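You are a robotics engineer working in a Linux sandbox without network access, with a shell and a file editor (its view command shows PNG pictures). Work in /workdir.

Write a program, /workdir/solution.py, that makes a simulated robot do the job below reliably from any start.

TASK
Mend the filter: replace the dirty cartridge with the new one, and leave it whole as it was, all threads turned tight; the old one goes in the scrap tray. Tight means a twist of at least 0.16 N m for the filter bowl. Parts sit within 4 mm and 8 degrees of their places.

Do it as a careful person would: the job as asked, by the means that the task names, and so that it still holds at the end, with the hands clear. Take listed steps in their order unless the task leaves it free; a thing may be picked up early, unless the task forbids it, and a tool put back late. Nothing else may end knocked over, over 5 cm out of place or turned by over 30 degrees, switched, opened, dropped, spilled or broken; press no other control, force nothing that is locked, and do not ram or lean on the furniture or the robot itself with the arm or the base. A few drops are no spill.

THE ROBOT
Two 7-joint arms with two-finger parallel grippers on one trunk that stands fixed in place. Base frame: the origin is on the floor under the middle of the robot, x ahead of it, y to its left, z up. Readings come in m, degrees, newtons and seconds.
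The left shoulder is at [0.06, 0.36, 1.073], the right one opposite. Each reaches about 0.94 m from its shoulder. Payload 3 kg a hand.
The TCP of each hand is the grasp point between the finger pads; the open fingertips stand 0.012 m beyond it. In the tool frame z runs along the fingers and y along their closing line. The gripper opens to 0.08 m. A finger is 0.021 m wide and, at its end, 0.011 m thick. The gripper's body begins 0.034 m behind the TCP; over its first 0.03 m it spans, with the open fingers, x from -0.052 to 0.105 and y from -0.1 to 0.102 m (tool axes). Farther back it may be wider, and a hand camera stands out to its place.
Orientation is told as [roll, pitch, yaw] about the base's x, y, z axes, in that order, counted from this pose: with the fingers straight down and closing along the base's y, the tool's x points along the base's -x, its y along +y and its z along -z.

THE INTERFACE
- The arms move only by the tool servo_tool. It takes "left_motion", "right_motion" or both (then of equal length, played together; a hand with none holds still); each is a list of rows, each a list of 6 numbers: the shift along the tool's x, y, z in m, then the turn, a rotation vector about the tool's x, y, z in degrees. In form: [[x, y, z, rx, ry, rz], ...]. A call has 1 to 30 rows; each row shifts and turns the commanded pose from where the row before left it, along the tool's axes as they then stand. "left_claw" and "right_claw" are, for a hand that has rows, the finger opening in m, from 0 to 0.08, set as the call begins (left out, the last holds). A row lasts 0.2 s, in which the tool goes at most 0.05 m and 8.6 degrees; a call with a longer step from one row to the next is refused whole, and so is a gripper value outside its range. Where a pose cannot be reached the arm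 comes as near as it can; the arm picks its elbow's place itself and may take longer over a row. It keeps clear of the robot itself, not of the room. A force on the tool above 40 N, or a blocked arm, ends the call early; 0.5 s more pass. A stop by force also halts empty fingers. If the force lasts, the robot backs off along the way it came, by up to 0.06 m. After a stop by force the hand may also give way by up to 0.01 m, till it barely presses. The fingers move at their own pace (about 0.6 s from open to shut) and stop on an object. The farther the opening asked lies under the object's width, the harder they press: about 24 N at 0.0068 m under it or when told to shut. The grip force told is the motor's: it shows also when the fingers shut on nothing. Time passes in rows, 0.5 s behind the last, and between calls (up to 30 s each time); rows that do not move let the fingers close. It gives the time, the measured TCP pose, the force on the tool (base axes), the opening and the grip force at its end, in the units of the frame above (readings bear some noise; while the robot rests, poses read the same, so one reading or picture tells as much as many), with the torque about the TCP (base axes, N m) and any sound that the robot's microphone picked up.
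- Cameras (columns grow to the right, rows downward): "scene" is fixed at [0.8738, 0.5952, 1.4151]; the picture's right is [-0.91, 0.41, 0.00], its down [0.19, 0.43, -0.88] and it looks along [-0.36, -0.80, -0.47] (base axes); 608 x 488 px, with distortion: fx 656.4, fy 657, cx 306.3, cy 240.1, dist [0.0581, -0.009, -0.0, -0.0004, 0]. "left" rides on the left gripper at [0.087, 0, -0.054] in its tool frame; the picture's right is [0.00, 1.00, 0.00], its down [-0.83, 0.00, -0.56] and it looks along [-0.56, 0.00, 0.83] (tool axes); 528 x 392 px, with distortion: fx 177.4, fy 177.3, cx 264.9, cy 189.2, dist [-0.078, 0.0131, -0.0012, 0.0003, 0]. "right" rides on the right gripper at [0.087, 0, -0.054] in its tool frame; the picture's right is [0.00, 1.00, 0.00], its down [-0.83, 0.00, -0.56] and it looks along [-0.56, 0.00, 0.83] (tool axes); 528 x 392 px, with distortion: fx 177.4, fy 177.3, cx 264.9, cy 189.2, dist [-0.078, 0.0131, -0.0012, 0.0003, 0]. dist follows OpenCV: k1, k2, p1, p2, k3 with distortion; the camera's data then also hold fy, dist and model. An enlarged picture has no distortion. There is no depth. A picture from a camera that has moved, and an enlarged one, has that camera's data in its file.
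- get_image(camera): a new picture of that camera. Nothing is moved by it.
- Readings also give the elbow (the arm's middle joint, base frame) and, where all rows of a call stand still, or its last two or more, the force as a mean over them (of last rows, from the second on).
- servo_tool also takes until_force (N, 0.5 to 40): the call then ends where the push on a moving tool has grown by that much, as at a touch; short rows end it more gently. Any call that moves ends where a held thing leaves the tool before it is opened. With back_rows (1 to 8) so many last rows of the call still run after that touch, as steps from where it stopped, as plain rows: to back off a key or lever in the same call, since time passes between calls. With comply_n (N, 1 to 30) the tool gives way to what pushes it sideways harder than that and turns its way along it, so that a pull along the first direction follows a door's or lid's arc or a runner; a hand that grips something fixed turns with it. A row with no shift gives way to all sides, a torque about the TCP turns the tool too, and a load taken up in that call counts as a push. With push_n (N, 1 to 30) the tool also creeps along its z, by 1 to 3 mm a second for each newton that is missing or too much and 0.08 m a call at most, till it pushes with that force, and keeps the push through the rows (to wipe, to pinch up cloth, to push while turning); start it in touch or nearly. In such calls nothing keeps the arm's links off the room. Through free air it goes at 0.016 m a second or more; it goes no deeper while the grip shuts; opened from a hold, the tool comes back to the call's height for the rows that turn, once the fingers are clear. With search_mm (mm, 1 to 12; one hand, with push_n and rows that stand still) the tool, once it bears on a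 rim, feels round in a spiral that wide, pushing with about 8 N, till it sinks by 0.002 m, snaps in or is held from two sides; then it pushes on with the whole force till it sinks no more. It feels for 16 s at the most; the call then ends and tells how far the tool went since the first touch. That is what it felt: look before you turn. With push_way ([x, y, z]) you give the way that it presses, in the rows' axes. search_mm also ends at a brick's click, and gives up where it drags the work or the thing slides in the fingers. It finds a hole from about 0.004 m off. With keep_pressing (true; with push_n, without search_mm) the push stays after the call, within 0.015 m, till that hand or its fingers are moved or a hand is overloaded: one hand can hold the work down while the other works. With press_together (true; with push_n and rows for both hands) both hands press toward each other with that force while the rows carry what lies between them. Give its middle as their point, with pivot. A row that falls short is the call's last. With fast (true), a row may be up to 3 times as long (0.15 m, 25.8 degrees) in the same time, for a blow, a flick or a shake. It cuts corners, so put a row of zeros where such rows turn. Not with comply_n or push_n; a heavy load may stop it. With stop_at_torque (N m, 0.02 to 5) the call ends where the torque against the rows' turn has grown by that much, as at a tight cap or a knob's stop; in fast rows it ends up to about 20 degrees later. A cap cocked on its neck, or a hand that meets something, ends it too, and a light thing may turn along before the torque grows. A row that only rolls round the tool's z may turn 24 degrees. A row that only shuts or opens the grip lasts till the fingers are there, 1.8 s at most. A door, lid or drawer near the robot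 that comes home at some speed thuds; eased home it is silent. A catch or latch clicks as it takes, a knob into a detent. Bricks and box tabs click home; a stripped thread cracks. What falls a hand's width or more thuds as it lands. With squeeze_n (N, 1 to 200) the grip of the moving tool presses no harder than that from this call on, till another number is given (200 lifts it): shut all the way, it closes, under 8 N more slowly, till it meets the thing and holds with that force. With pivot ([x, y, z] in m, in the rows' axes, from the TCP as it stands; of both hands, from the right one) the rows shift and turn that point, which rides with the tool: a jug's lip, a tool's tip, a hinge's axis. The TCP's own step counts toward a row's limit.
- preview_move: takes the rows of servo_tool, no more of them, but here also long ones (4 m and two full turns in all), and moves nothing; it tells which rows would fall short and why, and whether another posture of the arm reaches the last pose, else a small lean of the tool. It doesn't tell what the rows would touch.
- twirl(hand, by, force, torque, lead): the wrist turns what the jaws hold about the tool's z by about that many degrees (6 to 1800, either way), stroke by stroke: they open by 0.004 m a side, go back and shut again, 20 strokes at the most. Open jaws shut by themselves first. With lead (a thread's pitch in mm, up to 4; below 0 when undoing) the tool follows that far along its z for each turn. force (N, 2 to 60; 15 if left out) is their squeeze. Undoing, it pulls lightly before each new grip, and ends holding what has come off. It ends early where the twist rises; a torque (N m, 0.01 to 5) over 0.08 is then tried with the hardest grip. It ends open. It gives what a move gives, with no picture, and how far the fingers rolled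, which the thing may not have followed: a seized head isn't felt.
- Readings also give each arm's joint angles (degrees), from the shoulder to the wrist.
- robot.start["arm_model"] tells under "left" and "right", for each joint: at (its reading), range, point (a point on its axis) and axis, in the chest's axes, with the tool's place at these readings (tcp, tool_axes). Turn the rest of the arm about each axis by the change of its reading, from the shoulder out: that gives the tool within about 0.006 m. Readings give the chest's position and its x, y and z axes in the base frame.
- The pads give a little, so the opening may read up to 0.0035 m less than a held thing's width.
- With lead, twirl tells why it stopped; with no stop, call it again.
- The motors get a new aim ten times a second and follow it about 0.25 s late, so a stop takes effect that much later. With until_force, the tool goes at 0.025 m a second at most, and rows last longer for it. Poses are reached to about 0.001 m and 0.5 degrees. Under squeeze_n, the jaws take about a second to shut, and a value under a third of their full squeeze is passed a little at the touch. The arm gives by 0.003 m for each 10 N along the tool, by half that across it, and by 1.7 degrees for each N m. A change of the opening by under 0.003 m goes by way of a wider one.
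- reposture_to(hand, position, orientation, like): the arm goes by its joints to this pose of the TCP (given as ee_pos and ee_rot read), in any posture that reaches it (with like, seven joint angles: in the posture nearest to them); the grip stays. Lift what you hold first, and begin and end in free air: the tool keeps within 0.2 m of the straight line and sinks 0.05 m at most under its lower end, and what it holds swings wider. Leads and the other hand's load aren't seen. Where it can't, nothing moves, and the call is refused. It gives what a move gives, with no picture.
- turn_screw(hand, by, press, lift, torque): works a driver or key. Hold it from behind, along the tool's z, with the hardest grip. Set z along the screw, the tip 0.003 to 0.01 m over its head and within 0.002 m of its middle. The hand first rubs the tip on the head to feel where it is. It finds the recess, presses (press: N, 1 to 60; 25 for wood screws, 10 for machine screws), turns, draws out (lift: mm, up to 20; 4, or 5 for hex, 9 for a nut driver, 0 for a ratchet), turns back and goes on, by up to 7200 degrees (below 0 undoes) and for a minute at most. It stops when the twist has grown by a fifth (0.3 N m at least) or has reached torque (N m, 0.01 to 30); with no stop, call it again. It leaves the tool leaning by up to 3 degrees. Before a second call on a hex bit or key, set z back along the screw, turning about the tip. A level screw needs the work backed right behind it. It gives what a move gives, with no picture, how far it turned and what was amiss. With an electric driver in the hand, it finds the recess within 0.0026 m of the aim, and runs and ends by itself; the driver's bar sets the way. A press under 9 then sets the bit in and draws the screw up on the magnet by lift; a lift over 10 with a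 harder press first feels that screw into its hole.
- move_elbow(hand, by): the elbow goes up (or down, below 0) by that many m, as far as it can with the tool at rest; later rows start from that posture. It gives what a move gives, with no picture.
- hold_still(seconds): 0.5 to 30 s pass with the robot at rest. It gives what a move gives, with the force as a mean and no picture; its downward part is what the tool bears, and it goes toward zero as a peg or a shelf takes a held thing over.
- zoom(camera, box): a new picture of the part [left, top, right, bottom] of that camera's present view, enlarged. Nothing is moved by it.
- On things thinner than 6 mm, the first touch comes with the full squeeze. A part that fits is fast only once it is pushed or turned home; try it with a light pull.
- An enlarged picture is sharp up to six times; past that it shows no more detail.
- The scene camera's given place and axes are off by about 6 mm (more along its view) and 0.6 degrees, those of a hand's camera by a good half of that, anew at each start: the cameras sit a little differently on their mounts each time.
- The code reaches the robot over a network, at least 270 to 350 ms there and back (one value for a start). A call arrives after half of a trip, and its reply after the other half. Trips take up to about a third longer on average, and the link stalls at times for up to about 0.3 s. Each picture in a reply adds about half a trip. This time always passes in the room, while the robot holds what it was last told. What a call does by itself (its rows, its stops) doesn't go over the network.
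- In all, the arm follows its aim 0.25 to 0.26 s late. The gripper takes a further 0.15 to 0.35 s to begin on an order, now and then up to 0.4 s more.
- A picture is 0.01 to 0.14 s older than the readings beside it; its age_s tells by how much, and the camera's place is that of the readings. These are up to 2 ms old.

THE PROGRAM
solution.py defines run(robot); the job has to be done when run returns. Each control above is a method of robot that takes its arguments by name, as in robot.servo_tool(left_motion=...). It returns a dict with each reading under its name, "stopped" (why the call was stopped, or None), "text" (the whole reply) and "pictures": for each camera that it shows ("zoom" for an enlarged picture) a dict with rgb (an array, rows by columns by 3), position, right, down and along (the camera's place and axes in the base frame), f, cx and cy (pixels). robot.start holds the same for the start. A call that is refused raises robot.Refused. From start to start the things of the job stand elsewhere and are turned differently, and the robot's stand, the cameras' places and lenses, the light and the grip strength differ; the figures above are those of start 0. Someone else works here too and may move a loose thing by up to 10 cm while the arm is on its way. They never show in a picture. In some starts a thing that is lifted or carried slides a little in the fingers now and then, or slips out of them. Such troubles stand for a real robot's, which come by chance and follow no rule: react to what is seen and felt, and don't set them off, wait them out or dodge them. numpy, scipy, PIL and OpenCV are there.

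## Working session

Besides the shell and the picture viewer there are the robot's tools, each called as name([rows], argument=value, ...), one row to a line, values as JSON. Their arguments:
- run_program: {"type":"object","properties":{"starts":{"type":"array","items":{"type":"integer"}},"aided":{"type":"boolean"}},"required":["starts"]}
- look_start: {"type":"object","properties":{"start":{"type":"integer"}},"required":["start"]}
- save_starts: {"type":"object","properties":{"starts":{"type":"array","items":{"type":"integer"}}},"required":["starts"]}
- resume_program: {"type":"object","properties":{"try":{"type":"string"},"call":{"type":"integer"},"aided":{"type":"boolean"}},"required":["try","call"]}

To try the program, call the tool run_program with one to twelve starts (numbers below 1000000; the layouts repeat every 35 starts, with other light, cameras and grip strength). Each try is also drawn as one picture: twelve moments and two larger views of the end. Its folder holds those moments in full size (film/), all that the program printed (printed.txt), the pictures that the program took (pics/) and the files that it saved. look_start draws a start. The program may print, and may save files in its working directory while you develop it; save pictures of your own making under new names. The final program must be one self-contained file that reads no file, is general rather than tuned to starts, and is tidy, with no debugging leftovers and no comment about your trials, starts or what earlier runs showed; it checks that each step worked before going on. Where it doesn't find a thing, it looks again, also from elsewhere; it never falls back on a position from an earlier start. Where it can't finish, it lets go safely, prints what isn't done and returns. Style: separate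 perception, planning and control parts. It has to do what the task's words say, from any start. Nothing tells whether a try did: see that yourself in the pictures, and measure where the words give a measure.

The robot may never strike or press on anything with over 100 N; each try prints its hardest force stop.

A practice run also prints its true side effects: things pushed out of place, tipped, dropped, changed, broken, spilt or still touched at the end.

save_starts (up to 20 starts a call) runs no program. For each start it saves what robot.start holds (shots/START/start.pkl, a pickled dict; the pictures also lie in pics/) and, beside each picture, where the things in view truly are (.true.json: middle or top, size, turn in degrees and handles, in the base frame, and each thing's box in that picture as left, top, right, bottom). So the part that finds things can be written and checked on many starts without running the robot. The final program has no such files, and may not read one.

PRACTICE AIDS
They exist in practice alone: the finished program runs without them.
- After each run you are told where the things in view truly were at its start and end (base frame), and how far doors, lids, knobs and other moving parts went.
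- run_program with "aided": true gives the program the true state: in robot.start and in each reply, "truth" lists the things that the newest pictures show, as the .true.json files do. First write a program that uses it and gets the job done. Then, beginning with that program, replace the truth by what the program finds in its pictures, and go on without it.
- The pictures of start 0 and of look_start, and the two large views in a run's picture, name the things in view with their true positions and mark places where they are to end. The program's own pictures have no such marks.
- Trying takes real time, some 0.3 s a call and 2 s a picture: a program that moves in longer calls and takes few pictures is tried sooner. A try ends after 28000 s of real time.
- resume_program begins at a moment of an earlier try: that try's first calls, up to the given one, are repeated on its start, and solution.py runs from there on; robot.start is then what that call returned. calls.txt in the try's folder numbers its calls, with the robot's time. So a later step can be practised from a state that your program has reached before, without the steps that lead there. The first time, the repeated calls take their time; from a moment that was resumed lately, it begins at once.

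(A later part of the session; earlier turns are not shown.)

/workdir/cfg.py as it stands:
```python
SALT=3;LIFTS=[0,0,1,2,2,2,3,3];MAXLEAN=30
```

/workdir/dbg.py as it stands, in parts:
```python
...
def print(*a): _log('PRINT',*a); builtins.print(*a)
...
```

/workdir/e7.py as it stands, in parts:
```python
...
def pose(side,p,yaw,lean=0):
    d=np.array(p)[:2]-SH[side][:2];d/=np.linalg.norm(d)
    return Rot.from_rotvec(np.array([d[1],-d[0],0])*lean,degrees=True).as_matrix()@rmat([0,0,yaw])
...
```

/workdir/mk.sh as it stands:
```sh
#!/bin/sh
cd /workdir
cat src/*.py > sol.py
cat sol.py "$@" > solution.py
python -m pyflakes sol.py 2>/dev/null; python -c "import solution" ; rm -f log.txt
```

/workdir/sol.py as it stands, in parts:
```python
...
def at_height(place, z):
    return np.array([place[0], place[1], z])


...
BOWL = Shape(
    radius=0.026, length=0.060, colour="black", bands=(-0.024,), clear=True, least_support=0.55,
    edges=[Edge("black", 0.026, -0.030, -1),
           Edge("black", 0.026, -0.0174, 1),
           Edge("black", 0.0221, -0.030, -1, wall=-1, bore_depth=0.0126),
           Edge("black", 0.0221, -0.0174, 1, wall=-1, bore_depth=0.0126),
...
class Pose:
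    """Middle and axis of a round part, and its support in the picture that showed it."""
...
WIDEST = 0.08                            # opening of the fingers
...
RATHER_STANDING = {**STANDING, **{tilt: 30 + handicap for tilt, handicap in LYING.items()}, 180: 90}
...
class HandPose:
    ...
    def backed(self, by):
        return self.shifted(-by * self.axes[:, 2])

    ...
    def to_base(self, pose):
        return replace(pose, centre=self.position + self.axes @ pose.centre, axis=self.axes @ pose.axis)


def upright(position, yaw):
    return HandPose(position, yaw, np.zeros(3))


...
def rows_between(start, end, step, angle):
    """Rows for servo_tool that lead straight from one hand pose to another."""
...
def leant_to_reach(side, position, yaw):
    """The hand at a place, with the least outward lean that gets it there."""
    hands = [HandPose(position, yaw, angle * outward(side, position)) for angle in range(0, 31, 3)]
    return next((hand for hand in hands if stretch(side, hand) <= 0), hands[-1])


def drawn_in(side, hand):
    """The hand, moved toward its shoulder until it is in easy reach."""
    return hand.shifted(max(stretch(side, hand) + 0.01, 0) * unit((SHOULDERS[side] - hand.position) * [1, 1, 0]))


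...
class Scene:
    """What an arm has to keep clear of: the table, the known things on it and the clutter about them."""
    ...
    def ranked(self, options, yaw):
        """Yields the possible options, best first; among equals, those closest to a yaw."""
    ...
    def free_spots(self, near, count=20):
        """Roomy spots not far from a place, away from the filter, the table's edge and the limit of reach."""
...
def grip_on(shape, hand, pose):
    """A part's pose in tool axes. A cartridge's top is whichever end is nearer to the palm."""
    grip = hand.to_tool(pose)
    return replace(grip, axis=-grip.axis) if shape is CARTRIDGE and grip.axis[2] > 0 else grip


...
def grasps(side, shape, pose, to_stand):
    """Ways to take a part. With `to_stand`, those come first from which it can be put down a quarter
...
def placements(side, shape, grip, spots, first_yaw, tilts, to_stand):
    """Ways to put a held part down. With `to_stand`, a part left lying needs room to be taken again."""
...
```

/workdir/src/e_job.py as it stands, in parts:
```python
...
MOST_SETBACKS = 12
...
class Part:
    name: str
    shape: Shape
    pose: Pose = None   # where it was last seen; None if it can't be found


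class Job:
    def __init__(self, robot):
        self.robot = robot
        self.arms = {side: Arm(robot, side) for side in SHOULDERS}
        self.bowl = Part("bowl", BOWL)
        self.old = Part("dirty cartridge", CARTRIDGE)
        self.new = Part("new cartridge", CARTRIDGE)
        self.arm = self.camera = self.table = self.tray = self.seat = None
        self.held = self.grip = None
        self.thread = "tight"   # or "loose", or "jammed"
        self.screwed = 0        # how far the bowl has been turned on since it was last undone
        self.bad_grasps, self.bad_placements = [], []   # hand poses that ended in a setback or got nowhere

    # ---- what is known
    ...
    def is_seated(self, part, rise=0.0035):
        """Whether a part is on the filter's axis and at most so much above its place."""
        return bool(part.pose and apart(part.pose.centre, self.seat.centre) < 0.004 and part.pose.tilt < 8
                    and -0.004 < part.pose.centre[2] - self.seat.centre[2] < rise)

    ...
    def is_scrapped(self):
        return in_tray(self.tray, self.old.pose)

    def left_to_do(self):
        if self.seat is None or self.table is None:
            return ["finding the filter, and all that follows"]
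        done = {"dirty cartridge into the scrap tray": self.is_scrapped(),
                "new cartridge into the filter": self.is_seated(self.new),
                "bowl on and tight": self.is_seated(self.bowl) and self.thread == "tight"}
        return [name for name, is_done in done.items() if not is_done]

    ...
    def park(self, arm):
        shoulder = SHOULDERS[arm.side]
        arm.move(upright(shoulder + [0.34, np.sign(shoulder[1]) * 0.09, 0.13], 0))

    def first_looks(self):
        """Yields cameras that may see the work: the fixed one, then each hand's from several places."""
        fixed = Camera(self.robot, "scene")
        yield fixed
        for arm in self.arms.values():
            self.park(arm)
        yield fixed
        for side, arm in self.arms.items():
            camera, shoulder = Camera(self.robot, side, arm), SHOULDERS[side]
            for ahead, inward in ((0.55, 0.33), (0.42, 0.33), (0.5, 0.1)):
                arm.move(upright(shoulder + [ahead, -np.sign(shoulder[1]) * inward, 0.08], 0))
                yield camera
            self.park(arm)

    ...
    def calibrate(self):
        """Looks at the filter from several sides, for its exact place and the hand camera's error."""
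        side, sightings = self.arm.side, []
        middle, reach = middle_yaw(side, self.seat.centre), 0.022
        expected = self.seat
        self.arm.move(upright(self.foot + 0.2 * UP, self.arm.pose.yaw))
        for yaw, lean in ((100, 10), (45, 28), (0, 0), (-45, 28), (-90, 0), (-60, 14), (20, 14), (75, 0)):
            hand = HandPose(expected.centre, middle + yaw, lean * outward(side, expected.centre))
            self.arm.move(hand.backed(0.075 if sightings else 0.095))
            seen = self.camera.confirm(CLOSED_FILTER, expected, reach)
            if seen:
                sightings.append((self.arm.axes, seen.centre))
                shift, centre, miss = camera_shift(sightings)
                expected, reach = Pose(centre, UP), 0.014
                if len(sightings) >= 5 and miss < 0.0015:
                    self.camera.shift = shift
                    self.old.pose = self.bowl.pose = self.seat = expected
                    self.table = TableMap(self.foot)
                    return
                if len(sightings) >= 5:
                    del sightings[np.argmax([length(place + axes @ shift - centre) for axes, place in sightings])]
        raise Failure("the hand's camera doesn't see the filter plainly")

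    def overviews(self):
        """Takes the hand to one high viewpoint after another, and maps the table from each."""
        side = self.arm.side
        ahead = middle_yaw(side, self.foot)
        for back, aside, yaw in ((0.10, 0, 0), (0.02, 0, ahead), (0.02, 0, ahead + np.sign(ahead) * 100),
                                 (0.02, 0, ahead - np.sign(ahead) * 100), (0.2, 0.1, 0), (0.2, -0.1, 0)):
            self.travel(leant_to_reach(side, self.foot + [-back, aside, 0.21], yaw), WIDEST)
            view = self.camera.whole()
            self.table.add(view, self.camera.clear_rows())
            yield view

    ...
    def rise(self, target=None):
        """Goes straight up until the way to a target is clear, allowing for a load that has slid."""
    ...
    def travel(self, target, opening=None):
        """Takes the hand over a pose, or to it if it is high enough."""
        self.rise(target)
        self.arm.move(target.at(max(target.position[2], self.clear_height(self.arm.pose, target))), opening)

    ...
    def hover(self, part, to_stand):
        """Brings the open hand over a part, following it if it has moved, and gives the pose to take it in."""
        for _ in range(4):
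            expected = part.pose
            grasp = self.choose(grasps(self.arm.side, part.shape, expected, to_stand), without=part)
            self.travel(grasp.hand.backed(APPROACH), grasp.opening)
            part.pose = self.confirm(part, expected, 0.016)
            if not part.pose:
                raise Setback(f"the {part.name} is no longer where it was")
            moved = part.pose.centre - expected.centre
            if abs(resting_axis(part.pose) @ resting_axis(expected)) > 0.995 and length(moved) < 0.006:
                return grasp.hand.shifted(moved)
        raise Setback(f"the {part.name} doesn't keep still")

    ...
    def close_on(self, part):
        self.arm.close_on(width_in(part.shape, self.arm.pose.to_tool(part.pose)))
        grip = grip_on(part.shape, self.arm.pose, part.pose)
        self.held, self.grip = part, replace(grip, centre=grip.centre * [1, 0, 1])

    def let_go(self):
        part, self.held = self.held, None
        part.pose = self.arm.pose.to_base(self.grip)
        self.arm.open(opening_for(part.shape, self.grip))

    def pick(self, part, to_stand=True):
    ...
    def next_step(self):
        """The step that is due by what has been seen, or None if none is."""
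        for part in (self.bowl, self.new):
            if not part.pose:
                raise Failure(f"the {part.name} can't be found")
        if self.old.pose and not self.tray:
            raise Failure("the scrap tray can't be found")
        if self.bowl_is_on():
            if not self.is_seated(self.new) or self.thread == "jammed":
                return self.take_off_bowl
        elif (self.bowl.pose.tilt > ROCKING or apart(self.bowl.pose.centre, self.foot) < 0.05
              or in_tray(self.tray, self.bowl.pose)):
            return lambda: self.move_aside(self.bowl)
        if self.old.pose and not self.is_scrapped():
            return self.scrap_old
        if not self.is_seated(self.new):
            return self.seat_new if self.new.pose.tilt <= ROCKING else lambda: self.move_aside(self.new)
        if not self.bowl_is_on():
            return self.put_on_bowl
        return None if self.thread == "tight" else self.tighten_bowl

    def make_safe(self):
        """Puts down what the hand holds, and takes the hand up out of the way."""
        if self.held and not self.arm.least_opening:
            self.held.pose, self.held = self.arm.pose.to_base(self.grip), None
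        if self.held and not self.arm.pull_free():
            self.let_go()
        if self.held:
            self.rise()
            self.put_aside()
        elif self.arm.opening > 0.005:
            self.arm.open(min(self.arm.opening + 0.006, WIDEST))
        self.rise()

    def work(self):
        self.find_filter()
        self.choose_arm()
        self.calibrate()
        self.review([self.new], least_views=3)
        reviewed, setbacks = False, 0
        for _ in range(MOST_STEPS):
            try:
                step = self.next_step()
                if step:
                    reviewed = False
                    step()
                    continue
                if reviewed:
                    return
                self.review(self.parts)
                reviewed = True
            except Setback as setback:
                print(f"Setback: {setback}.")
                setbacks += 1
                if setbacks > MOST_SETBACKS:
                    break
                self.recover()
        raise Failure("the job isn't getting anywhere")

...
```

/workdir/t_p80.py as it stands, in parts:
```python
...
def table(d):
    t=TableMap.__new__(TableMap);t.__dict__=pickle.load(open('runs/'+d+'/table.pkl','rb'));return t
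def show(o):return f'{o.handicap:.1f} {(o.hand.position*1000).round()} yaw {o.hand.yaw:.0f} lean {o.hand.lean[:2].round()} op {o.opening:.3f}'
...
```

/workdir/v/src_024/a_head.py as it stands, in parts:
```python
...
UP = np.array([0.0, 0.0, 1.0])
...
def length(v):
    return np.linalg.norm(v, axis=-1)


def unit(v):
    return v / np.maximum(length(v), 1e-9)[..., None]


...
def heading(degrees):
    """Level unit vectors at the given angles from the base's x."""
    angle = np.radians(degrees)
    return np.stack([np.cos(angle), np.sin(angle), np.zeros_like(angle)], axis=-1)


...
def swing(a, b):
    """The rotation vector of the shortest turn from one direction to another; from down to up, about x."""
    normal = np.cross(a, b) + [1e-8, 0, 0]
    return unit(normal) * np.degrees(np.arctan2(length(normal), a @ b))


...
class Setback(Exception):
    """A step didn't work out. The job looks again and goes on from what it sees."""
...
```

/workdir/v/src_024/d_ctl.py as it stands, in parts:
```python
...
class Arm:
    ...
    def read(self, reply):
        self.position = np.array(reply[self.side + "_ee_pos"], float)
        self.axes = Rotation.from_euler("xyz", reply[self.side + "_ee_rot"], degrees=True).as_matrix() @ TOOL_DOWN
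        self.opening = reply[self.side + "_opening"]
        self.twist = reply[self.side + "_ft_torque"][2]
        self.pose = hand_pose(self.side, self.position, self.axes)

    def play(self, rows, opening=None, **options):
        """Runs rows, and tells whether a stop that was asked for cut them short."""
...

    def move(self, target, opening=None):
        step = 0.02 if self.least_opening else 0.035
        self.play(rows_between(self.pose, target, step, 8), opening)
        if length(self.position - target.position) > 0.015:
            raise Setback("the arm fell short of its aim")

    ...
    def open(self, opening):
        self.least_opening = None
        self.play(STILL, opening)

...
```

```bash
cd /workdir && python - <<'E'
def sub(f,a,b,n=1):
    s=open(f).read(); assert s.count(a)==n,(f,a,s.count(a)); open(f,'w').write(s.replace(a,b))
sub('src/a_head.py','''    normal = np.cross(a, b) + [1e-8, 0, 0]
    return unit(normal) * np.degrees(np.arctan2(length(normal), a @ b))''','''    normal = np.cross(a, b)
    about = unit(normal) if length(normal) > 1e-6 else heading(0.0)
    return about * np.degrees(np.arctan2(length(normal), a @ b))''')
sub('src/d_ctl.py','''    def move(self, target, opening=None):
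        step = 0.02 if self.least_opening else 0.035
        self.play(rows_between(self.pose, target, step, 8), opening)
        if length''','''    def head_for(self, target, opening=None):
        """Moves as near to a pose as the arm gets."""
        step = 0.02 if self.least_opening else 0.035
        self.play(rows_between(self.pose, target, step, 8), opening)

    def move(self, target, opening=None):
        self.head_for(target, opening)
        if length''')
J='src/e_job.py'
sub(J,'''        arm.move(upright(shoulder + [0.34,''','''        arm.head_for(upright(shoulder + [0.34,''')
sub(J,'''                arm.move(upright(shoulder + [ahead,''','''                arm.head_for(upright(shoulder + [ahead,''')
sub(J,'''        self.arm.move(upright(self.foot + 0.2 * UP, self.arm.pose.yaw))
''','''        self.arm.head_for(drawn_in(side, upright(self.foot + 0.2 * UP, self.arm.pose.yaw)))
''')
sub(J,'''            self.arm.move(hand.backed(0.075 if sightings else 0.095))
''','''            self.arm.head_for(drawn_in(side, hand.backed(0.075 if sightings else 0.095)))
''')
sub(J,'''            self.travel(leant_to_reach(side, self.foot + [-back, aside, 0.21], yaw), WIDEST)
''','''            viewpoint = leant_to_reach(side, self.foot + [-back, aside, 0.21], yaw)
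            self.rise(viewpoint)
            self.arm.head_for(viewpoint, WIDEST)
''')
sub(J,'''            if not part.pose:
                raise Setback(f"the {part.name} is no longer where it was")''','''            if not part.pose:
                self.bad_grasps.append(grasp.hand)
                raise Setback(f"the {part.name} doesn't show where it was")''')
sub(J,'''    pose: Pose = None   # where it was last seen; None if it can't be found
''','''    pose: Pose = None          # where it was last seen; None if it can't be found
    has_fallen: bool = False   # out of the fingers, and hasn't been taken up since
''')
sub(J,'''        self.screwed = 0        # how far the bowl has been turned on since it was last undone
''','''        self.screwed = 0        # how far the bowl has been turned on since it was last undone
        self.setbacks = 0
''')
sub(J,'''    def left_to_do(self):''','''    def needs_retaking(self, part):
        """A part that fell into its place is set down again by hand, as long as there are tries to spare."""
        return part.has_fallen and self.setbacks < MOST_SETBACKS / 2

    def left_to_do(self):''')
sub(J,'''        self.held, self.grip = part, replace(grip, centre=grip.centre * [1, 0, 1])
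''','''        self.held, self.grip = part, replace(grip, centre=grip.centre * [1, 0, 1])
        part.has_fallen = False
''')
sub(J,'''        if self.old.pose and not self.is_scrapped():
            return self.scrap_old
        if not self.is_seated(self.new):''','''        if self.old.pose and (not self.is_scrapped() or self.needs_retaking(self.old)):
            return self.scrap_old
        if not self.is_seated(self.new) or self.needs_retaking(self.new):''')
sub(J,'''            self.held.pose, self.held = self.arm.pose.to_base(self.grip), None
''','''            self.held.has_fallen = True
            self.held.pose, self.held = self.arm.pose.to_base(self.grip), None
''')
sub(J,'''        elif self.arm.opening > 0.005:
            self.arm.open''','''        else:
            self.arm.open''')
sub(J,'''        reviewed, setbacks = False, 0
''','''        reviewed = False
''')
sub(J,'''                setbacks += 1
                if setbacks > MOST_SETBACKS:''','''                self.setbacks += 1
                if self.setbacks > MOST_SETBACKS:''')
E
./mk.sh; cat t_p80c.py | head -60
```

```text
from t_p80 import *
import glob,re,sys
def go(name,seed,N=8,verbose=True):
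    rng=np.random.default_rng(seed)
    d='runs/'+name;t=table(name);log=open(d+'/log.txt').read()
    m=re.findall(r'Tray\(\[([^\]]*)\] \[([^\]]*)\]',log)[0];c=np.array(m[0].split(),float)
    tray=Tray(c,heading(np.array([0.,90.])),np.array([.055,.055]),True)
    side=choose_side([t.foot+0.2*UP])
    sc0=Scene(side,t,[(CARTRIDGE,Pose(at_height(c,.876),UP))],tray,[]);sp=sc0.free_spots(t.foot)
    ob=next(sc0.ranked(placements(side,BOWL,Pose(0.005*UP,-UP),sp,middle_yaw(side,t.foot)+92,RATHER_STANDING,True),middle_yaw(side,t.foot)+92))
    sc=Scene(side,t,[(CARTRIDGE,Pose(at_height(c,.876),UP)),(BOWL,Pose(at_height(ob.hand.position,.88),UP))],tray,[])
    res=[];s0=sc.free_spots(t.foot)
    for k in range(N):
        p=Pose(s0[rng.integers(min(12,len(s0)))].place+0.01545*UP,heading(np.array(rng.uniform(0,360))));bad=[];lines=[];worst=0
        for n in range(1,7):
            sc.failed=[];o=next(sc.ranked(grasps(side,CARTRIDGE,p,True),0),None)
            if not o:n=-1;break
            g=grip_on(CARTRIDGE,o.hand,p);c1=sc.cost(o.hand,o.opening);sc.failed=bad
            lines.append(f'  at {((p.centre-t.foot)[:2]*1000).round()} hd {bearing(p.axis):.0f} G {show(o)} c {c1:.1f} {parts(sc,o.hand,o.opening)}')
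            o2=next(sc.ranked(placements(side,CARTRIDGE,g,sc.free_spots(o.hand.position),o.hand.yaw,RATHER_STANDING,True),o.hand.yaw));q=o2.hand.to_base(g);c2=sc.cost(o2.hand,o2.opening)
            lines.append(f'      P tilt {q.tilt:.0f} {show(o2)} c {c2:.1f} {[round(float(sc.cost(h,0.049)),1) for h in o2.sequels]} {parts(sc,o2.hand,o2.opening)}');worst=max(worst,c1,c2)
            if q.tilt<30:break
            bad.append(o2.hand);p=Pose(at_height(q.centre,.86545),unit(q.axis*[1,1,0]))
        res.append(n)
        if verbose and (n>2 or worst>20): print(name,side,t.foot[:2].round(2),'bowl',(ob.hand.position-t.foot)[:2].round(3));print('\n'.join(lines),flush=True)
    print(name,res,flush=True)
if __name__=='__main__':
    for n in sys.argv[1:]: go('024_start'+n,1)
```

```bash
cd /workdir && cat > t_inv.py <<'E'
from t_p80 import *
for name,xy in (('027_start104',(.7315,-.1485)),('027_start101',(.627,.020))):
    t=table(name);side='right';sc=Scene(side,t,[],None,[])
    p=Pose(np.array([*xy,.8808]),-UP)
    for n in range(4):
        o=next(sc.ranked(grasps(side,BOWL,p,True),0));g=grip_on(BOWL,o.hand,p)
        o2=next(sc.ranked(placements(side,BOWL,g,sc.free_spots(o.hand.position),o.hand.yaw,RATHER_STANDING,True),o.hand.yaw));q=o2.hand.to_base(g)
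        print(name,show(o),'->',show(o2),'tilt',round(q.tilt))
        if q.tilt<30:break
        p=Pose(at_height(q.centre,.876),unit(q.axis*[1,1,0]))
E
python t_inv.py; ./mk.sh dbg.py cfg.py drop.py
```

```text
027_start104 6.4 [ 730. -148.  890.] yaw 0 lean [  0. -22.] op 0.070 -> 43.4 [744.   2. 891.] yaw 120 lean [-40. -23.] op 0.070 tilt 112
027_start104 2.4 [751. -11. 880.] yaw 120 lean [19. 11.] op 0.070 -> 9.1 [751.  -9. 896.] yaw 165 lean [-12. -44.] op 0.070 tilt 22
027_start101 6.4 [626.  19. 890.] yaw 60 lean [ 19. -11.] op 0.070 -> 36.3 [700. -24. 890.] yaw -45 lean [33. 33.] op 0.070 tilt 112
027_start101 2.4 [690. -14. 880.] yaw -45 lean [-16. -16.] op 0.070 -> 4.2 [695. -20. 895.] yaw -45 lean [33. 33.] op 0.070 tilt 22
```

run_program(starts=[99,96,97,100,101,104], aided=true)

```text
start 99: the program ran to its end; ended at 514 s after 254 calls; force stops 0; side effects: none; picture: runs/028_start99/film.png
truly, at the start (base frame, m): cartridge middle [0.688, -0.151, 0.872], turned 94.0 degrees; filter bowl middle [0.79, -0.065, 0.91], turned -90.0 degrees; dirty cartridge middle [0.79, -0.065, 0.91], turned -90.0 degrees; scrap top [0.646, -0.055, 0.854], turned -85.0 degrees; blue t-shirt middle [0.682, 0.219, 0.876]; scrap tray middle [0.646, -0.055, 0.861], turned -85.0 degrees
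truly, at the end (base frame, m): cartridge middle [0.791, -0.065, 0.91], turned 64.0 degrees; filter bowl middle [0.79, -0.065, 0.91], turned 96.0 degrees; dirty cartridge middle [0.644, -0.056, 0.876], turned -30.0 degrees; scrap top [0.646, -0.055, 0.854], turned -85.0 degrees; scrap tray middle [0.646, -0.055, 0.861], turned -85.0 degrees; blue t-shirt middle [0.682, 0.219, 0.875]
Setback: dropped on purpose.
The filter is mended.

start 96: the program ran to its end; ended at 442 s after 234 calls; force stops 0; side effects: none; picture: runs/028_start96/film.png
truly, at the start (base frame, m): cartridge middle [0.826, -0.075, 0.872], turned 176.0 degrees; filter bowl middle [0.74, -0.015, 0.91], turned -90.0 degrees; dirty cartridge middle [0.74, -0.015, 0.91], turned -90.0 degrees; scrap top [0.618, 0.087, 0.854], turned -155.0 degrees; blue t-shirt middle [0.632, 0.269, 0.876]; scrap tray middle [0.618, 0.087, 0.861], turned -155.0 degrees; cup pallet middle [0.85, 0.445, 0.875], turned -90.0 degrees
truly, at the end (base frame, m): cartridge middle [0.739, -0.015, 0.91], turned 177.0 degrees; filter bowl middle [0.74, -0.015, 0.91], turned -65.0 degrees; dirty cartridge middle [0.615, 0.088, 0.876], turned -89.0 degrees; scrap top [0.618, 0.087, 0.854], turned -155.0 degrees; scrap tray middle [0.618, 0.087, 0.861], turned -155.0 degrees; blue t-shirt middle [0.632, 0.269, 0.876]
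Setback: dropped on purpose.
The filter is mended.

start 97: the program ran to its end; ended at 566 s after 267 calls; force stops 0; side effects: none; picture: runs/028_start97/film.png
truly, at the start (base frame, m): cartridge middle [0.54, -0.002, 0.872], turned -133.0 degrees; filter bowl middle [0.69, -0.115, 0.91], turned -90.0 degrees; dirty cartridge middle [0.69, -0.115, 0.91], turned -90.0 degrees; scrap top [0.591, -0.173, 0.854], turned -73.0 degrees; blue t-shirt middle [0.582, 0.169, 0.876]; scrap tray middle [0.591, -0.173, 0.861], turned -73.0 degrees; cup pallet middle [0.8, 0.345, 0.875], turned -90.0 degrees
truly, at the end (base frame, m): cartridge middle [0.69, -0.115, 0.91], turned -133.0 degrees; filter bowl middle [0.69, -0.115, 0.91], turned 23.0 degrees; dirty cartridge middle [0.589, -0.178, 0.869], turned -81.0 degrees; scrap top [0.591, -0.173, 0.854], turned -73.0 degrees; scrap tray middle [0.591, -0.173, 0.861], turned -73.0 degrees; blue t-shirt middle [0.582, 0.169, 0.876]
Setback: dropped on purpose.
The filter is mended.

start 100: the program ran to its end; ended at 470 s after 248 calls; force stops 0; side effects: none; picture: runs/028_start100/film.png
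truly, at the start (base frame, m): cartridge middle [0.76, 0.2, 0.872], turned 111.0 degrees; filter bowl middle [0.74, 0.035, 0.91], turned -90.0 degrees; dirty cartridge middle [0.74, 0.035, 0.91], turned -90.0 degrees; scrap top [0.613, 0.041, 0.854], turned -13.0 degrees; blue t-shirt middle [0.633, 0.319, 0.876]; scrap tray middle [0.613, 0.041, 0.861], turned -13.0 degrees
truly, at the end (base frame, m): cartridge middle [0.74, 0.034, 0.91], turned 110.0 degrees; filter bowl middle [0.74, 0.035, 0.91], turned -91.0 degrees; dirty cartridge middle [0.611, 0.037, 0.876], turned -145.0 degrees; scrap top [0.612, 0.039, 0.854], turned -13.0 degrees; scrap tray middle [0.612, 0.039, 0.861], turned -13.0 degrees; blue t-shirt middle [0.633, 0.319, 0.876]
Setback: dropped on purpose.
The filter is mended.

start 101: the program ran to its end; ended at 551 s after 285 calls; force stops 0; side effects: none; picture: runs/028_start101/film.png
truly, at the start (base frame, m): cartridge middle [0.667, -0.034, 0.872], turned 107.0 degrees; filter bowl middle [0.79, -0.115, 0.91], turned -90.0 degrees; dirty cartridge middle [0.79, -0.115, 0.91], turned -90.0 degrees; scrap top [0.653, -0.163, 0.854], turned -90.0 degrees; blue t-shirt middle [0.682, 0.169, 0.876]; scrap tray middle [0.653, -0.163, 0.861], turned -90.0 degrees
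truly, at the end (base frame, m): cartridge middle [0.789, -0.116, 0.91], turned 107.0 degrees; filter bowl middle [0.79, -0.115, 0.91], turned -133.0 degrees; dirty cartridge middle [0.653, -0.163, 0.876], turned -135.0 degrees; scrap top [0.653, -0.163, 0.854], turned -90.0 degrees; scrap tray middle [0.653, -0.163, 0.861], turned -90.0 degrees; blue t-shirt middle [0.682, 0.169, 0.876]
Setback: dropped on purpose.
The filter is mended.

start 104: the program ran to its end; ended at 450 s after 235 calls; force stops 0; side effects: none; picture: runs/028_start104/film.png
truly, at the start (base frame, m): cartridge middle [0.521, 0.083, 0.872], turned 142.0 degrees; filter bowl middle [0.64, -0.065, 0.91], turned -90.0 degrees; dirty cartridge middle [0.64, -0.065, 0.91], turned -90.0 degrees; scrap top [0.496, -0.09, 0.854], turned 178.0 degrees; blue t-shirt middle [0.532, 0.219, 0.876]; scrap tray middle [0.496, -0.09, 0.861], turned 178.0 degrees
truly, at the end (base frame, m): cartridge middle [0.64, -0.065, 0.91], turned 142.0 degrees; filter bowl middle [0.64, -0.065, 0.91], turned 67.0 degrees; dirty cartridge middle [0.495, -0.088, 0.876], turned -97.0 degrees; scrap top [0.496, -0.09, 0.854], turned 178.0 degrees; scrap tray middle [0.496, -0.09, 0.861], turned 178.0 degrees; blue t-shirt middle [0.532, 0.219, 0.876]
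Setback: dropped on purpose.
The filter is mended.
```

```bash
cd /workdir; for s in 99 96 97 100 101 104; do echo "== $s"; sed -n '/DROP/,$p' runs/028_start$s/log.txt | grep "PRINT\|>> \|DROP" | grep -v put_aside | head -9 | sed 's/  */ /g' | cut -c1-170; done; mkdir -p v/src_028 && cp src/*.py v/src_028/; ./mk.sh
```

```text
== 99
[57 141] DROP bowl H([758.9 -7.4 996.4] yaw 160 lean [20.3 -1.5]) 0.497812276777737
[59 145] PRINT Setback: dropped on purpose.
[59 145] >> make_safe filter[682 67 876]t92y123 dirty [790 -65 910]t0y-90 cartri[ 688 -151 872]t0y94
[62 149] >> review [bowl,dirty cartridge,new cartridge] filter[682 67 876]t92y123 dirty [790 -65 910]t0y-90 cartri[ 688 -151 872]t0y94
[75 154] >> move_aside bowl filter[682 67 876]t92y123 dirty [790 -65 910]t0y-90 cartri[ 688 -151 872]t0y94
[97 222] >> move_aside bowl filter[686 71 876]t92y-57 dirty [790 -65 910]t0y-90 cartri[ 688 -151 872]t0y94
[121 267] >> review [bowl] filter[684 59 880]t0y89 dirty [790 -65 910]t0y-90 cartri[ 688 -151 872]t0y94
[124 275] >> scrap_old filter[684 59 880]t0y89 dirty [790 -65 910]t0y-90 cartri[ 688 -151 872]t0y94
[145 308] >> seat_new filter[684 59 880]t0y89 dirty [644 -56 876]t0y-30 cartri[ 688 -151 872]t0y94
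== 96
[88 184] DROP dirty cartridge H([616.7 86.4 968.2] yaw 165 lean [ 8.7 28.2]) 1.0
[90 189] PRINT Setback: dropped on purpose.
[90 189] >> make_safe filter[629 -35 880]t0y-70 dirty [590 90 876]t0y-89 cartri[826 -75 872]t0y176
[93 192] >> review [bowl,dirty cartridge,new cartridge] filter[629 -35 880]t0y-70 dirty [590 90 876]t0y-89 cartri[826 -75 872]t0y176
[101 198] >> scrap_old filter[629 -35 880]t0y-70 dirty [590 90 876]t0y-89 cartri[826 -75 872]t0y176
[123 242] >> seat_new filter[629 -35 880]t0y-70 dirty [615 88 876]t0y-89 cartri[826 -75 872]t0y176
[147 282] >> put_on_bowl filter[629 -35 880]t0y-70 dirty [615 88 876]t0y-89 cartri[739 -15 910]t0y177
[181 329] >> tighten_bowl filter[740 -15 914]t0y-70 dirty [615 88 876]t0y-89 cartri[739 -15 910]t0y177
[229 433] >> review [bowl,dirty cartridge,new cartridge] filter[740 -15 910]t0y-65 dirty [615 88 876]t0y-89 cartri[739 -15 910]t0y177
== 97
[94 206] DROP dirty cartridge H([ 619.9 -155.5 966.7] yaw 60 lean [ -0.4 -19.7]) 0.6893726289849635
[96 211] PRINT Setback: dropped on purpose.
[96 211] >> make_safe filter[626 -5 880]t0y18 dirty [ 578 -156 869]t90y-82 cartri[540 -2 872]t0y-133
[99 214] >> review [bowl,dirty cartridge,new cartridge] filter[626 -5 880]t0y18 dirty [ 578 -156 869]t90y-82 cartri[540 -2 872]t0y-133
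[126 281] >> scrap_old filter[626 -5 880]t0y18 dirty [ 578 -156 869]t90y-82 cartri[540 -2 872]t0y-133
[147 340] >> seat_new filter[626 -5 880]t0y18 dirty [ 589 -178 869]t90y-81 cartri[540 -2 872]t0y-133
[174 391] >> put_on_bowl filter[626 -5 880]t0y18 dirty [ 589 -178 869]t90y-81 cartri[ 690 -115 910]t0y-133
[211 447] >> tighten_bowl filter[ 690 -115 914]t0y18 dirty [ 589 -178 869]t90y-81 cartri[ 690 -115 910]t0y-133
[262 557] >> review [bowl,dirty cartridge,new cartridge] filter[ 690 -115 910]t0y23 dirty [ 589 -178 869]t90y-81 cartri[ 690 -115 910]t0y-133
== 100
[58 139] DROP bowl H([684.6 147.8 997.1] yaw 22 lean [-8.6 11.5]) 1.0
[60 143] PRINT Setback: dropped on purpose.
[60 143] >> make_safe filter[606 169 876]t92y121 dirty [740 35 910]t0y-90 cartri[760 200 872]t0y111
[63 146] >> review [bowl,dirty cartridge,new cartridge] filter[606 169 876]t92y121 dirty [740 35 910]t0y-90 cartri[760 200 872]t0y111
[76 148] >> move_aside bowl filter[606 169 876]t92y121 dirty [740 35 910]t0y-90 cartri[760 200 872]t0y111
[100 216] >> scrap_old filter[636 142 880]t0y-95 dirty [740 35 910]t0y-90 cartri[760 200 872]t0y111
[124 252] >> seat_new filter[636 142 880]t0y-95 dirty [611 37 876]t0y-145 cartri[760 200 872]t0y111
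[153 299] >> put_on_bowl filter[636 142 880]t0y-95 dirty [611 37 876]t0y-145 cartri[740 34 910]t0y110
[190 352] >> tighten_bowl filter[740 35 914]t0y-93 dirty [611 37 876]t0y-145 cartri[740 34 910]t0y110
== 101
[130 250] DROP bowl H([758.8 -46.4 998.1] yaw 75 lean [-1.6 -7.8]) 0.42006980376988856
[132 253] PRINT Setback: dropped on purpose.
[132 253] >> make_safe filter[554 13 874]t90y-105 dirty [ 653 -163 876]t0y-135 cartri[ 789 -116 910]t0y107
[135 256] >> review [bowl,dirty cartridge,new cartridge] filter[554 13 874]t90y-105 dirty [ 653 -163 876]t0y-135 cartri[ 789 -116 910]t0y107
[171 334] >> move_aside bowl filter[554 13 874]t90y-105 dirty [ 653 -163 876]t0y-135 cartri[ 789 -116 910]t0y107
[196 402] >> put_on_bowl filter[676 -20 880]t0y-135 dirty [ 653 -163 876]t0y-135 cartri[ 789 -116 910]t0y107
[236 454] >> tighten_bowl filter[ 790 -115 914]t0y-140 dirty [ 653 -163 876]t0y-135 cartri[ 789 -116 910]t0y107
[280 544] >> review [bowl,dirty cartridge,new cartridge] filter[ 790 -115 910]t0y-133 dirty [ 653 -163 876]t0y-135 cartri[ 789 -116 910]t0y107
[285 547] PRINT The filter is mended.
== 104
[63 146] DROP bowl H([639.2 -66.1 998.6] yaw 165 lean [-11.3 -18.6]) 0.0
[65 150] PRINT Setback: dropped on purpose.
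[65 150] >> make_safe filter[640 -65 914]t0y-84 dirty [639 -65 910]t0y-97 cartri[521 83 872]t0y142
[68 154] >> review [bowl,dirty cartridge,new cartridge] filter[640 -65 914]t0y-84 dirty [639 -65 910]t0y-97 cartri[521 83 872]t0y142
[76 159] >> take_off_bowl filter[640 -65 914]t0y-84 dirty [639 -65 910]t0y-97 cartri[521 83 872]t0y142
[99 207] >> scrap_old filter[595 51 880]t0y62 dirty [639 -65 910]t0y-97 cartri[521 83 872]t0y142
[121 241] >> seat_new filter[595 51 880]t0y62 dirty [495 -88 876]t0y-97 cartri[521 83 872]t0y142
[154 294] >> put_on_bowl filter[595 51 880]t0y62 dirty [495 -88 876]t0y-97 cartri[640 -65 910]t0y142
[187 345] >> tighten_bowl filter[640 -65 914]t0y61 dirty [495 -88 876]t0y-97 cartri[640 -65 910]t0y142
```

run_program(starts=[1000,1001,1002,1003,1004,1005,1006,1007,1008,1009,1010,1011])

```text
start 1000: the program ran to its end; ended at 424 s after 212 calls; force stops 0; side effects: none; picture: runs/029_start1000/film.png
truly, at the start (base frame, m): cartridge middle [0.606, 0.176, 0.872], turned 178.0 degrees; filter bowl middle [0.74, 0.035, 0.91], turned -90.0 degrees; dirty cartridge middle [0.74, 0.035, 0.91], turned -90.0 degrees; scrap top [0.632, -0.011, 0.854], turned -59.0 degrees; blue t-shirt middle [0.633, 0.319, 0.876]; scrap tray middle [0.632, -0.011, 0.861], turned -59.0 degrees
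truly, at the end (base frame, m): cartridge middle [0.74, 0.035, 0.91], turned 176.0 degrees; filter bowl middle [0.74, 0.035, 0.91], turned -106.0 degrees; dirty cartridge middle [0.629, -0.013, 0.876], turned -87.0 degrees; scrap top [0.632, -0.011, 0.854], turned -59.0 degrees; scrap tray middle [0.632, -0.011, 0.861], turned -59.0 degrees; blue t-shirt middle [0.633, 0.319, 0.876]
Setback: the new cartridge doesn't show where it was.
The filter is mended.

start 1001: the program ran to its end; ended at 401 s after 210 calls; force stops 0; side effects: none; picture: runs/029_start1001/film.png
truly, at the start (base frame, m): cartridge middle [0.659, 0.106, 0.872], turned -25.0 degrees; filter bowl middle [0.74, -0.015, 0.91], turned -90.0 degrees; dirty cartridge middle [0.74, -0.015, 0.91], turned -90.0 degrees; scrap top [0.602, -0.055, 0.854], turned -25.0 degrees; blue t-shirt middle [0.632, 0.269, 0.876]; scrap tray middle [0.602, -0.055, 0.861], turned -25.0 degrees
truly, at the end (base frame, m): cartridge middle [0.741, -0.015, 0.91], turned -25.0 degrees; filter bowl middle [0.74, -0.015, 0.91], turned -22.0 degrees; dirty cartridge middle [0.602, -0.055, 0.876], turned -91.0 degrees; scrap top [0.602, -0.055, 0.854], turned -25.0 degrees; scrap tray middle [0.602, -0.055, 0.861], turned -25.0 degrees; blue t-shirt middle [0.632, 0.269, 0.876]
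The filter is mended.

start 1002: the program ran to its end; ended at 381 s after 200 calls; force stops 0; side effects: none; picture: runs/029_start1002/film.png
truly, at the start (base frame, m): cartridge middle [0.624, 0.11, 0.872], turned -149.0 degrees; filter bowl middle [0.69, 0.035, 0.91], turned -90.0 degrees; dirty cartridge middle [0.69, 0.035, 0.91], turned -90.0 degrees; scrap top [0.541, -0.024, 0.854], turned -86.0 degrees; blue t-shirt middle [0.582, 0.319, 0.876]; scrap tray middle [0.541, -0.024, 0.861], turned -86.0 degrees
truly, at the end (base frame, m): cartridge middle [0.69, 0.036, 0.91], turned -149.0 degrees; filter bowl middle [0.69, 0.035, 0.91], turned -79.0 degrees; dirty cartridge middle [0.54, -0.025, 0.876], turned -135.0 degrees; scrap top [0.541, -0.024, 0.854], turned -86.0 degrees; scrap tray middle [0.541, -0.024, 0.861], turned -86.0 degrees; blue t-shirt middle [0.582, 0.319, 0.876]
The filter is mended.

start 1003: the program ran to its end; ended at 367 s after 193 calls; force stops 0; side effects: none; picture: runs/029_start1003/film.png
truly, at the start (base frame, m): cartridge middle [0.647, 0.129, 0.872], turned -32.0 degrees; filter bowl middle [0.69, -0.015, 0.91], turned -90.0 degrees; dirty cartridge middle [0.69, -0.015, 0.91], turned -90.0 degrees; scrap top [0.563, -0.018, 0.854], turned -57.0 degrees; blue t-shirt middle [0.582, 0.269, 0.876]; scrap tray middle [0.563, -0.018, 0.861], turned -57.0 degrees; cup pallet middle [0.8, 0.445, 0.875], turned -90.0 degrees
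truly, at the end (base frame, m): cartridge middle [0.689, -0.014, 0.91], turned -19.0 degrees; filter bowl middle [0.69, -0.015, 0.91], turned -69.0 degrees; dirty cartridge middle [0.564, -0.019, 0.876], turned -90.0 degrees; scrap top [0.563, -0.018, 0.854], turned -57.0 degrees; scrap tray middle [0.563, -0.018, 0.861], turned -57.0 degrees; blue t-shirt middle [0.582, 0.269, 0.876]
The filter is mended.

start 1004: the program ran to its end; ended at 373 s after 196 calls; force stops 0; side effects: none; picture: runs/029_start1004/film.png
truly, at the start (base frame, m): cartridge middle [0.652, 0.045, 0.872], turned -138.0 degrees; filter bowl middle [0.69, -0.065, 0.91], turned -90.0 degrees; dirty cartridge middle [0.69, -0.065, 0.91], turned -90.0 degrees; scrap top [0.526, -0.128, 0.854], turned -95.0 degrees; blue t-shirt middle [0.582, 0.219, 0.876]; scrap tray middle [0.526, -0.128, 0.861], turned -95.0 degrees; cup pallet middle [0.8, 0.395, 0.875], turned -90.0 degrees
truly, at the end (base frame, m): cartridge middle [0.69, -0.064, 0.91], turned -140.0 degrees; filter bowl middle [0.69, -0.065, 0.91], turned -41.0 degrees; dirty cartridge middle [0.524, -0.128, 0.876], turned -90.0 degrees; scrap top [0.526, -0.128, 0.854], turned -95.0 degrees; scrap tray middle [0.526, -0.128, 0.861], turned -95.0 degrees; blue t-shirt middle [0.582, 0.219, 0.876]
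The filter is mended.

start 1005: the program ran to its end; ended at 415 s after 220 calls; force stops 0; side effects: none; picture: runs/029_start1005/film.png
truly, at the start (base frame, m): cartridge middle [0.602, 0.145, 0.872], turned 152.0 degrees; filter bowl middle [0.74, -0.015, 0.91], turned -90.0 degrees; dirty cartridge middle [0.74, -0.015, 0.91], turned -90.0 degrees; scrap top [0.641, -0.026, 0.856], turned 87.0 degrees; blue t-shirt middle [0.632, 0.269, 0.876]; scrap tray middle [0.641, -0.026, 0.863], turned 87.0 degrees; cup pallet middle [0.85, 0.445, 0.875], turned -90.0 degrees
truly, at the end (base frame, m): cartridge middle [0.74, -0.015, 0.91], turned 153.0 degrees; filter bowl middle [0.74, -0.015, 0.91], turned -110.0 degrees; dirty cartridge middle [0.638, -0.025, 0.878], turned -90.0 degrees; scrap top [0.641, -0.026, 0.856], turned 87.0 degrees; scrap tray middle [0.641, -0.026, 0.863], turned 87.0 degrees; blue t-shirt middle [0.632, 0.269, 0.876]
Setback: the bowl doesn't show where it was.
The filter is mended.

start 1006: the program ran to its end; ended at 470 s after 249 calls; force stops 0; side effects: none; picture: runs/029_start1006/film.png
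truly, at the start (base frame, m): cartridge middle [0.826, -0.075, 0.872], turned 176.0 degrees; filter bowl middle [0.74, -0.015, 0.91], turned -90.0 degrees; dirty cartridge middle [0.74, -0.015, 0.91], turned -90.0 degrees; scrap top [0.618, 0.087, 0.854], turned -155.0 degrees; blue t-shirt middle [0.632, 0.269, 0.876]; scrap tray middle [0.618, 0.087, 0.861], turned -155.0 degrees; cup pallet middle [0.85, 0.445, 0.875], turned -90.0 degrees
truly, at the end (base frame, m): cartridge middle [0.74, -0.014, 0.91], turned 155.0 degrees; filter bowl middle [0.74, -0.015, 0.91], turned -71.0 degrees; dirty cartridge middle [0.617, 0.091, 0.876], turned -120.0 degrees; scrap top [0.618, 0.087, 0.854], turned -155.0 degrees; scrap tray middle [0.618, 0.087, 0.861], turned -155.0 degrees; blue t-shirt middle [0.632, 0.269, 0.876]
Setback: the new cartridge doesn't show where it was.
Setback: the part slipped out of the fingers.
The filter is mended.

start 1007: the program ran to its end; ended at 407 s after 217 calls; force stops 0; side effects: none; picture: runs/029_start1007/film.png
truly, at the start (base frame, m): cartridge middle [0.54, -0.002, 0.872], turned -133.0 degrees; filter bowl middle [0.69, -0.115, 0.91], turned -90.0 degrees; dirty cartridge middle [0.69, -0.115, 0.91], turned -90.0 degrees; scrap top [0.591, -0.173, 0.854], turned -73.0 degrees; blue t-shirt middle [0.582, 0.169, 0.876]; scrap tray middle [0.591, -0.173, 0.861], turned -73.0 degrees; cup pallet middle [0.8, 0.345, 0.875], turned -90.0 degrees
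truly, at the end (base frame, m): cartridge middle [0.69, -0.114, 0.91], turned -133.0 degrees; filter bowl middle [0.69, -0.115, 0.91], turned -81.0 degrees; dirty cartridge middle [0.59, -0.173, 0.876], turned -90.0 degrees; scrap top [0.591, -0.173, 0.854], turned -73.0 degrees; scrap tray middle [0.591, -0.173, 0.861], turned -73.0 degrees; blue t-shirt middle [0.582, 0.169, 0.876]
The filter is mended.

start 1008: the program ran to its end; ended at 378 s after 191 calls; force stops 0; side effects: none; picture: runs/029_start1008/film.png
truly, at the start (base frame, m): cartridge middle [0.712, 0.019, 0.872], turned 13.0 degrees; filter bowl middle [0.69, 0.085, 0.91], turned -90.0 degrees; dirty cartridge middle [0.69, 0.085, 0.91], turned -90.0 degrees; scrap top [0.521, 0.046, 0.854], turned -77.0 degrees; blue t-shirt middle [0.583, 0.369, 0.876]; scrap tray middle [0.521, 0.046, 0.861], turned -77.0 degrees; cup pallet middle [0.8, 0.545, 0.875], turned -90.0 degrees
truly, at the end (base frame, m): cartridge middle [0.69, 0.085, 0.91], turned 13.0 degrees; filter bowl middle [0.69, 0.085, 0.91], turned -19.0 degrees; dirty cartridge middle [0.519, 0.046, 0.876], turned -135.0 degrees; scrap top [0.521, 0.046, 0.854], turned -77.0 degrees; scrap tray middle [0.521, 0.046, 0.861], turned -77.0 degrees; blue t-shirt middle [0.583, 0.369, 0.876]
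The filter is mended.

start 1009: the program ran to its end; ended at 416 s after 213 calls; force stops 0; side effects: none; picture: runs/029_start1009/film.png
truly, at the start (base frame, m): cartridge middle [0.688, -0.151, 0.872], turned 94.0 degrees; filter bowl middle [0.79, -0.065, 0.91], turned -90.0 degrees; dirty cartridge middle [0.79, -0.065, 0.91], turned -90.0 degrees; scrap top [0.646, -0.055, 0.854], turned -85.0 degrees; blue t-shirt middle [0.682, 0.219, 0.876]; scrap tray middle [0.646, -0.055, 0.861], turned -85.0 degrees; cup pallet middle [0.9, 0.395, 0.875], turned -90.0 degrees
truly, at the end (base frame, m): cartridge middle [0.789, -0.065, 0.91], turned 94.0 degrees; filter bowl middle [0.79, -0.065, 0.91], turned -125.0 degrees; dirty cartridge middle [0.644, -0.055, 0.876], turned -120.0 degrees; scrap top [0.646, -0.055, 0.854], turned -85.0 degrees; scrap tray middle [0.646, -0.055, 0.861], turned -85.0 degrees; blue t-shirt middle [0.682, 0.219, 0.876]
The filter is mended.

start 1010: the program ran to its end; ended at 720 s after 364 calls; force stops 0; side effects: none; picture: runs/029_start1010/film.png
truly, at the start (base frame, m): cartridge middle [0.76, 0.2, 0.872], turned 111.0 degrees; filter bowl middle [0.74, 0.035, 0.91], turned -90.0 degrees; dirty cartridge middle [0.74, 0.035, 0.91], turned -90.0 degrees; scrap top [0.613, 0.041, 0.854], turned -13.0 degrees; blue t-shirt middle [0.633, 0.319, 0.876]; scrap tray middle [0.613, 0.041, 0.861], turned -13.0 degrees
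truly, at the end (base frame, m): cartridge middle [0.74, 0.034, 0.91], turned 109.0 degrees; filter bowl middle [0.74, 0.035, 0.91], turned 48.0 degrees; dirty cartridge middle [0.609, 0.04, 0.876], turned -102.0 degrees; scrap top [0.613, 0.041, 0.854], turned -13.0 degrees; scrap tray middle [0.613, 0.041, 0.861], turned -13.0 degrees; blue t-shirt middle [0.633, 0.319, 0.876]
The filter is mended.

start 1011: the program ran to its end; ended at 379 s after 191 calls; force stops 0; side effects: none; picture: runs/029_start1011/film.png
truly, at the start (base frame, m): cartridge middle [0.667, -0.034, 0.872], turned 107.0 degrees; filter bowl middle [0.79, -0.115, 0.91], turned -90.0 degrees; dirty cartridge middle [0.79, -0.115, 0.91], turned -90.0 degrees; scrap top [0.653, -0.163, 0.854], turned -90.0 degrees; blue t-shirt middle [0.682, 0.169, 0.876]; scrap tray middle [0.653, -0.163, 0.861], turned -90.0 degrees
truly, at the end (base frame, m): cartridge middle [0.79, -0.116, 0.91], turned 107.0 degrees; filter bowl middle [0.79, -0.115, 0.91], turned -134.0 degrees; dirty cartridge middle [0.653, -0.162, 0.876], turned -120.0 degrees; scrap top [0.653, -0.163, 0.854], turned -90.0 degrees; scrap tray middle [0.653, -0.163, 0.861], turned -90.0 degrees; blue t-shirt middle [0.682, 0.169, 0.876]
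The filter is mended.
```

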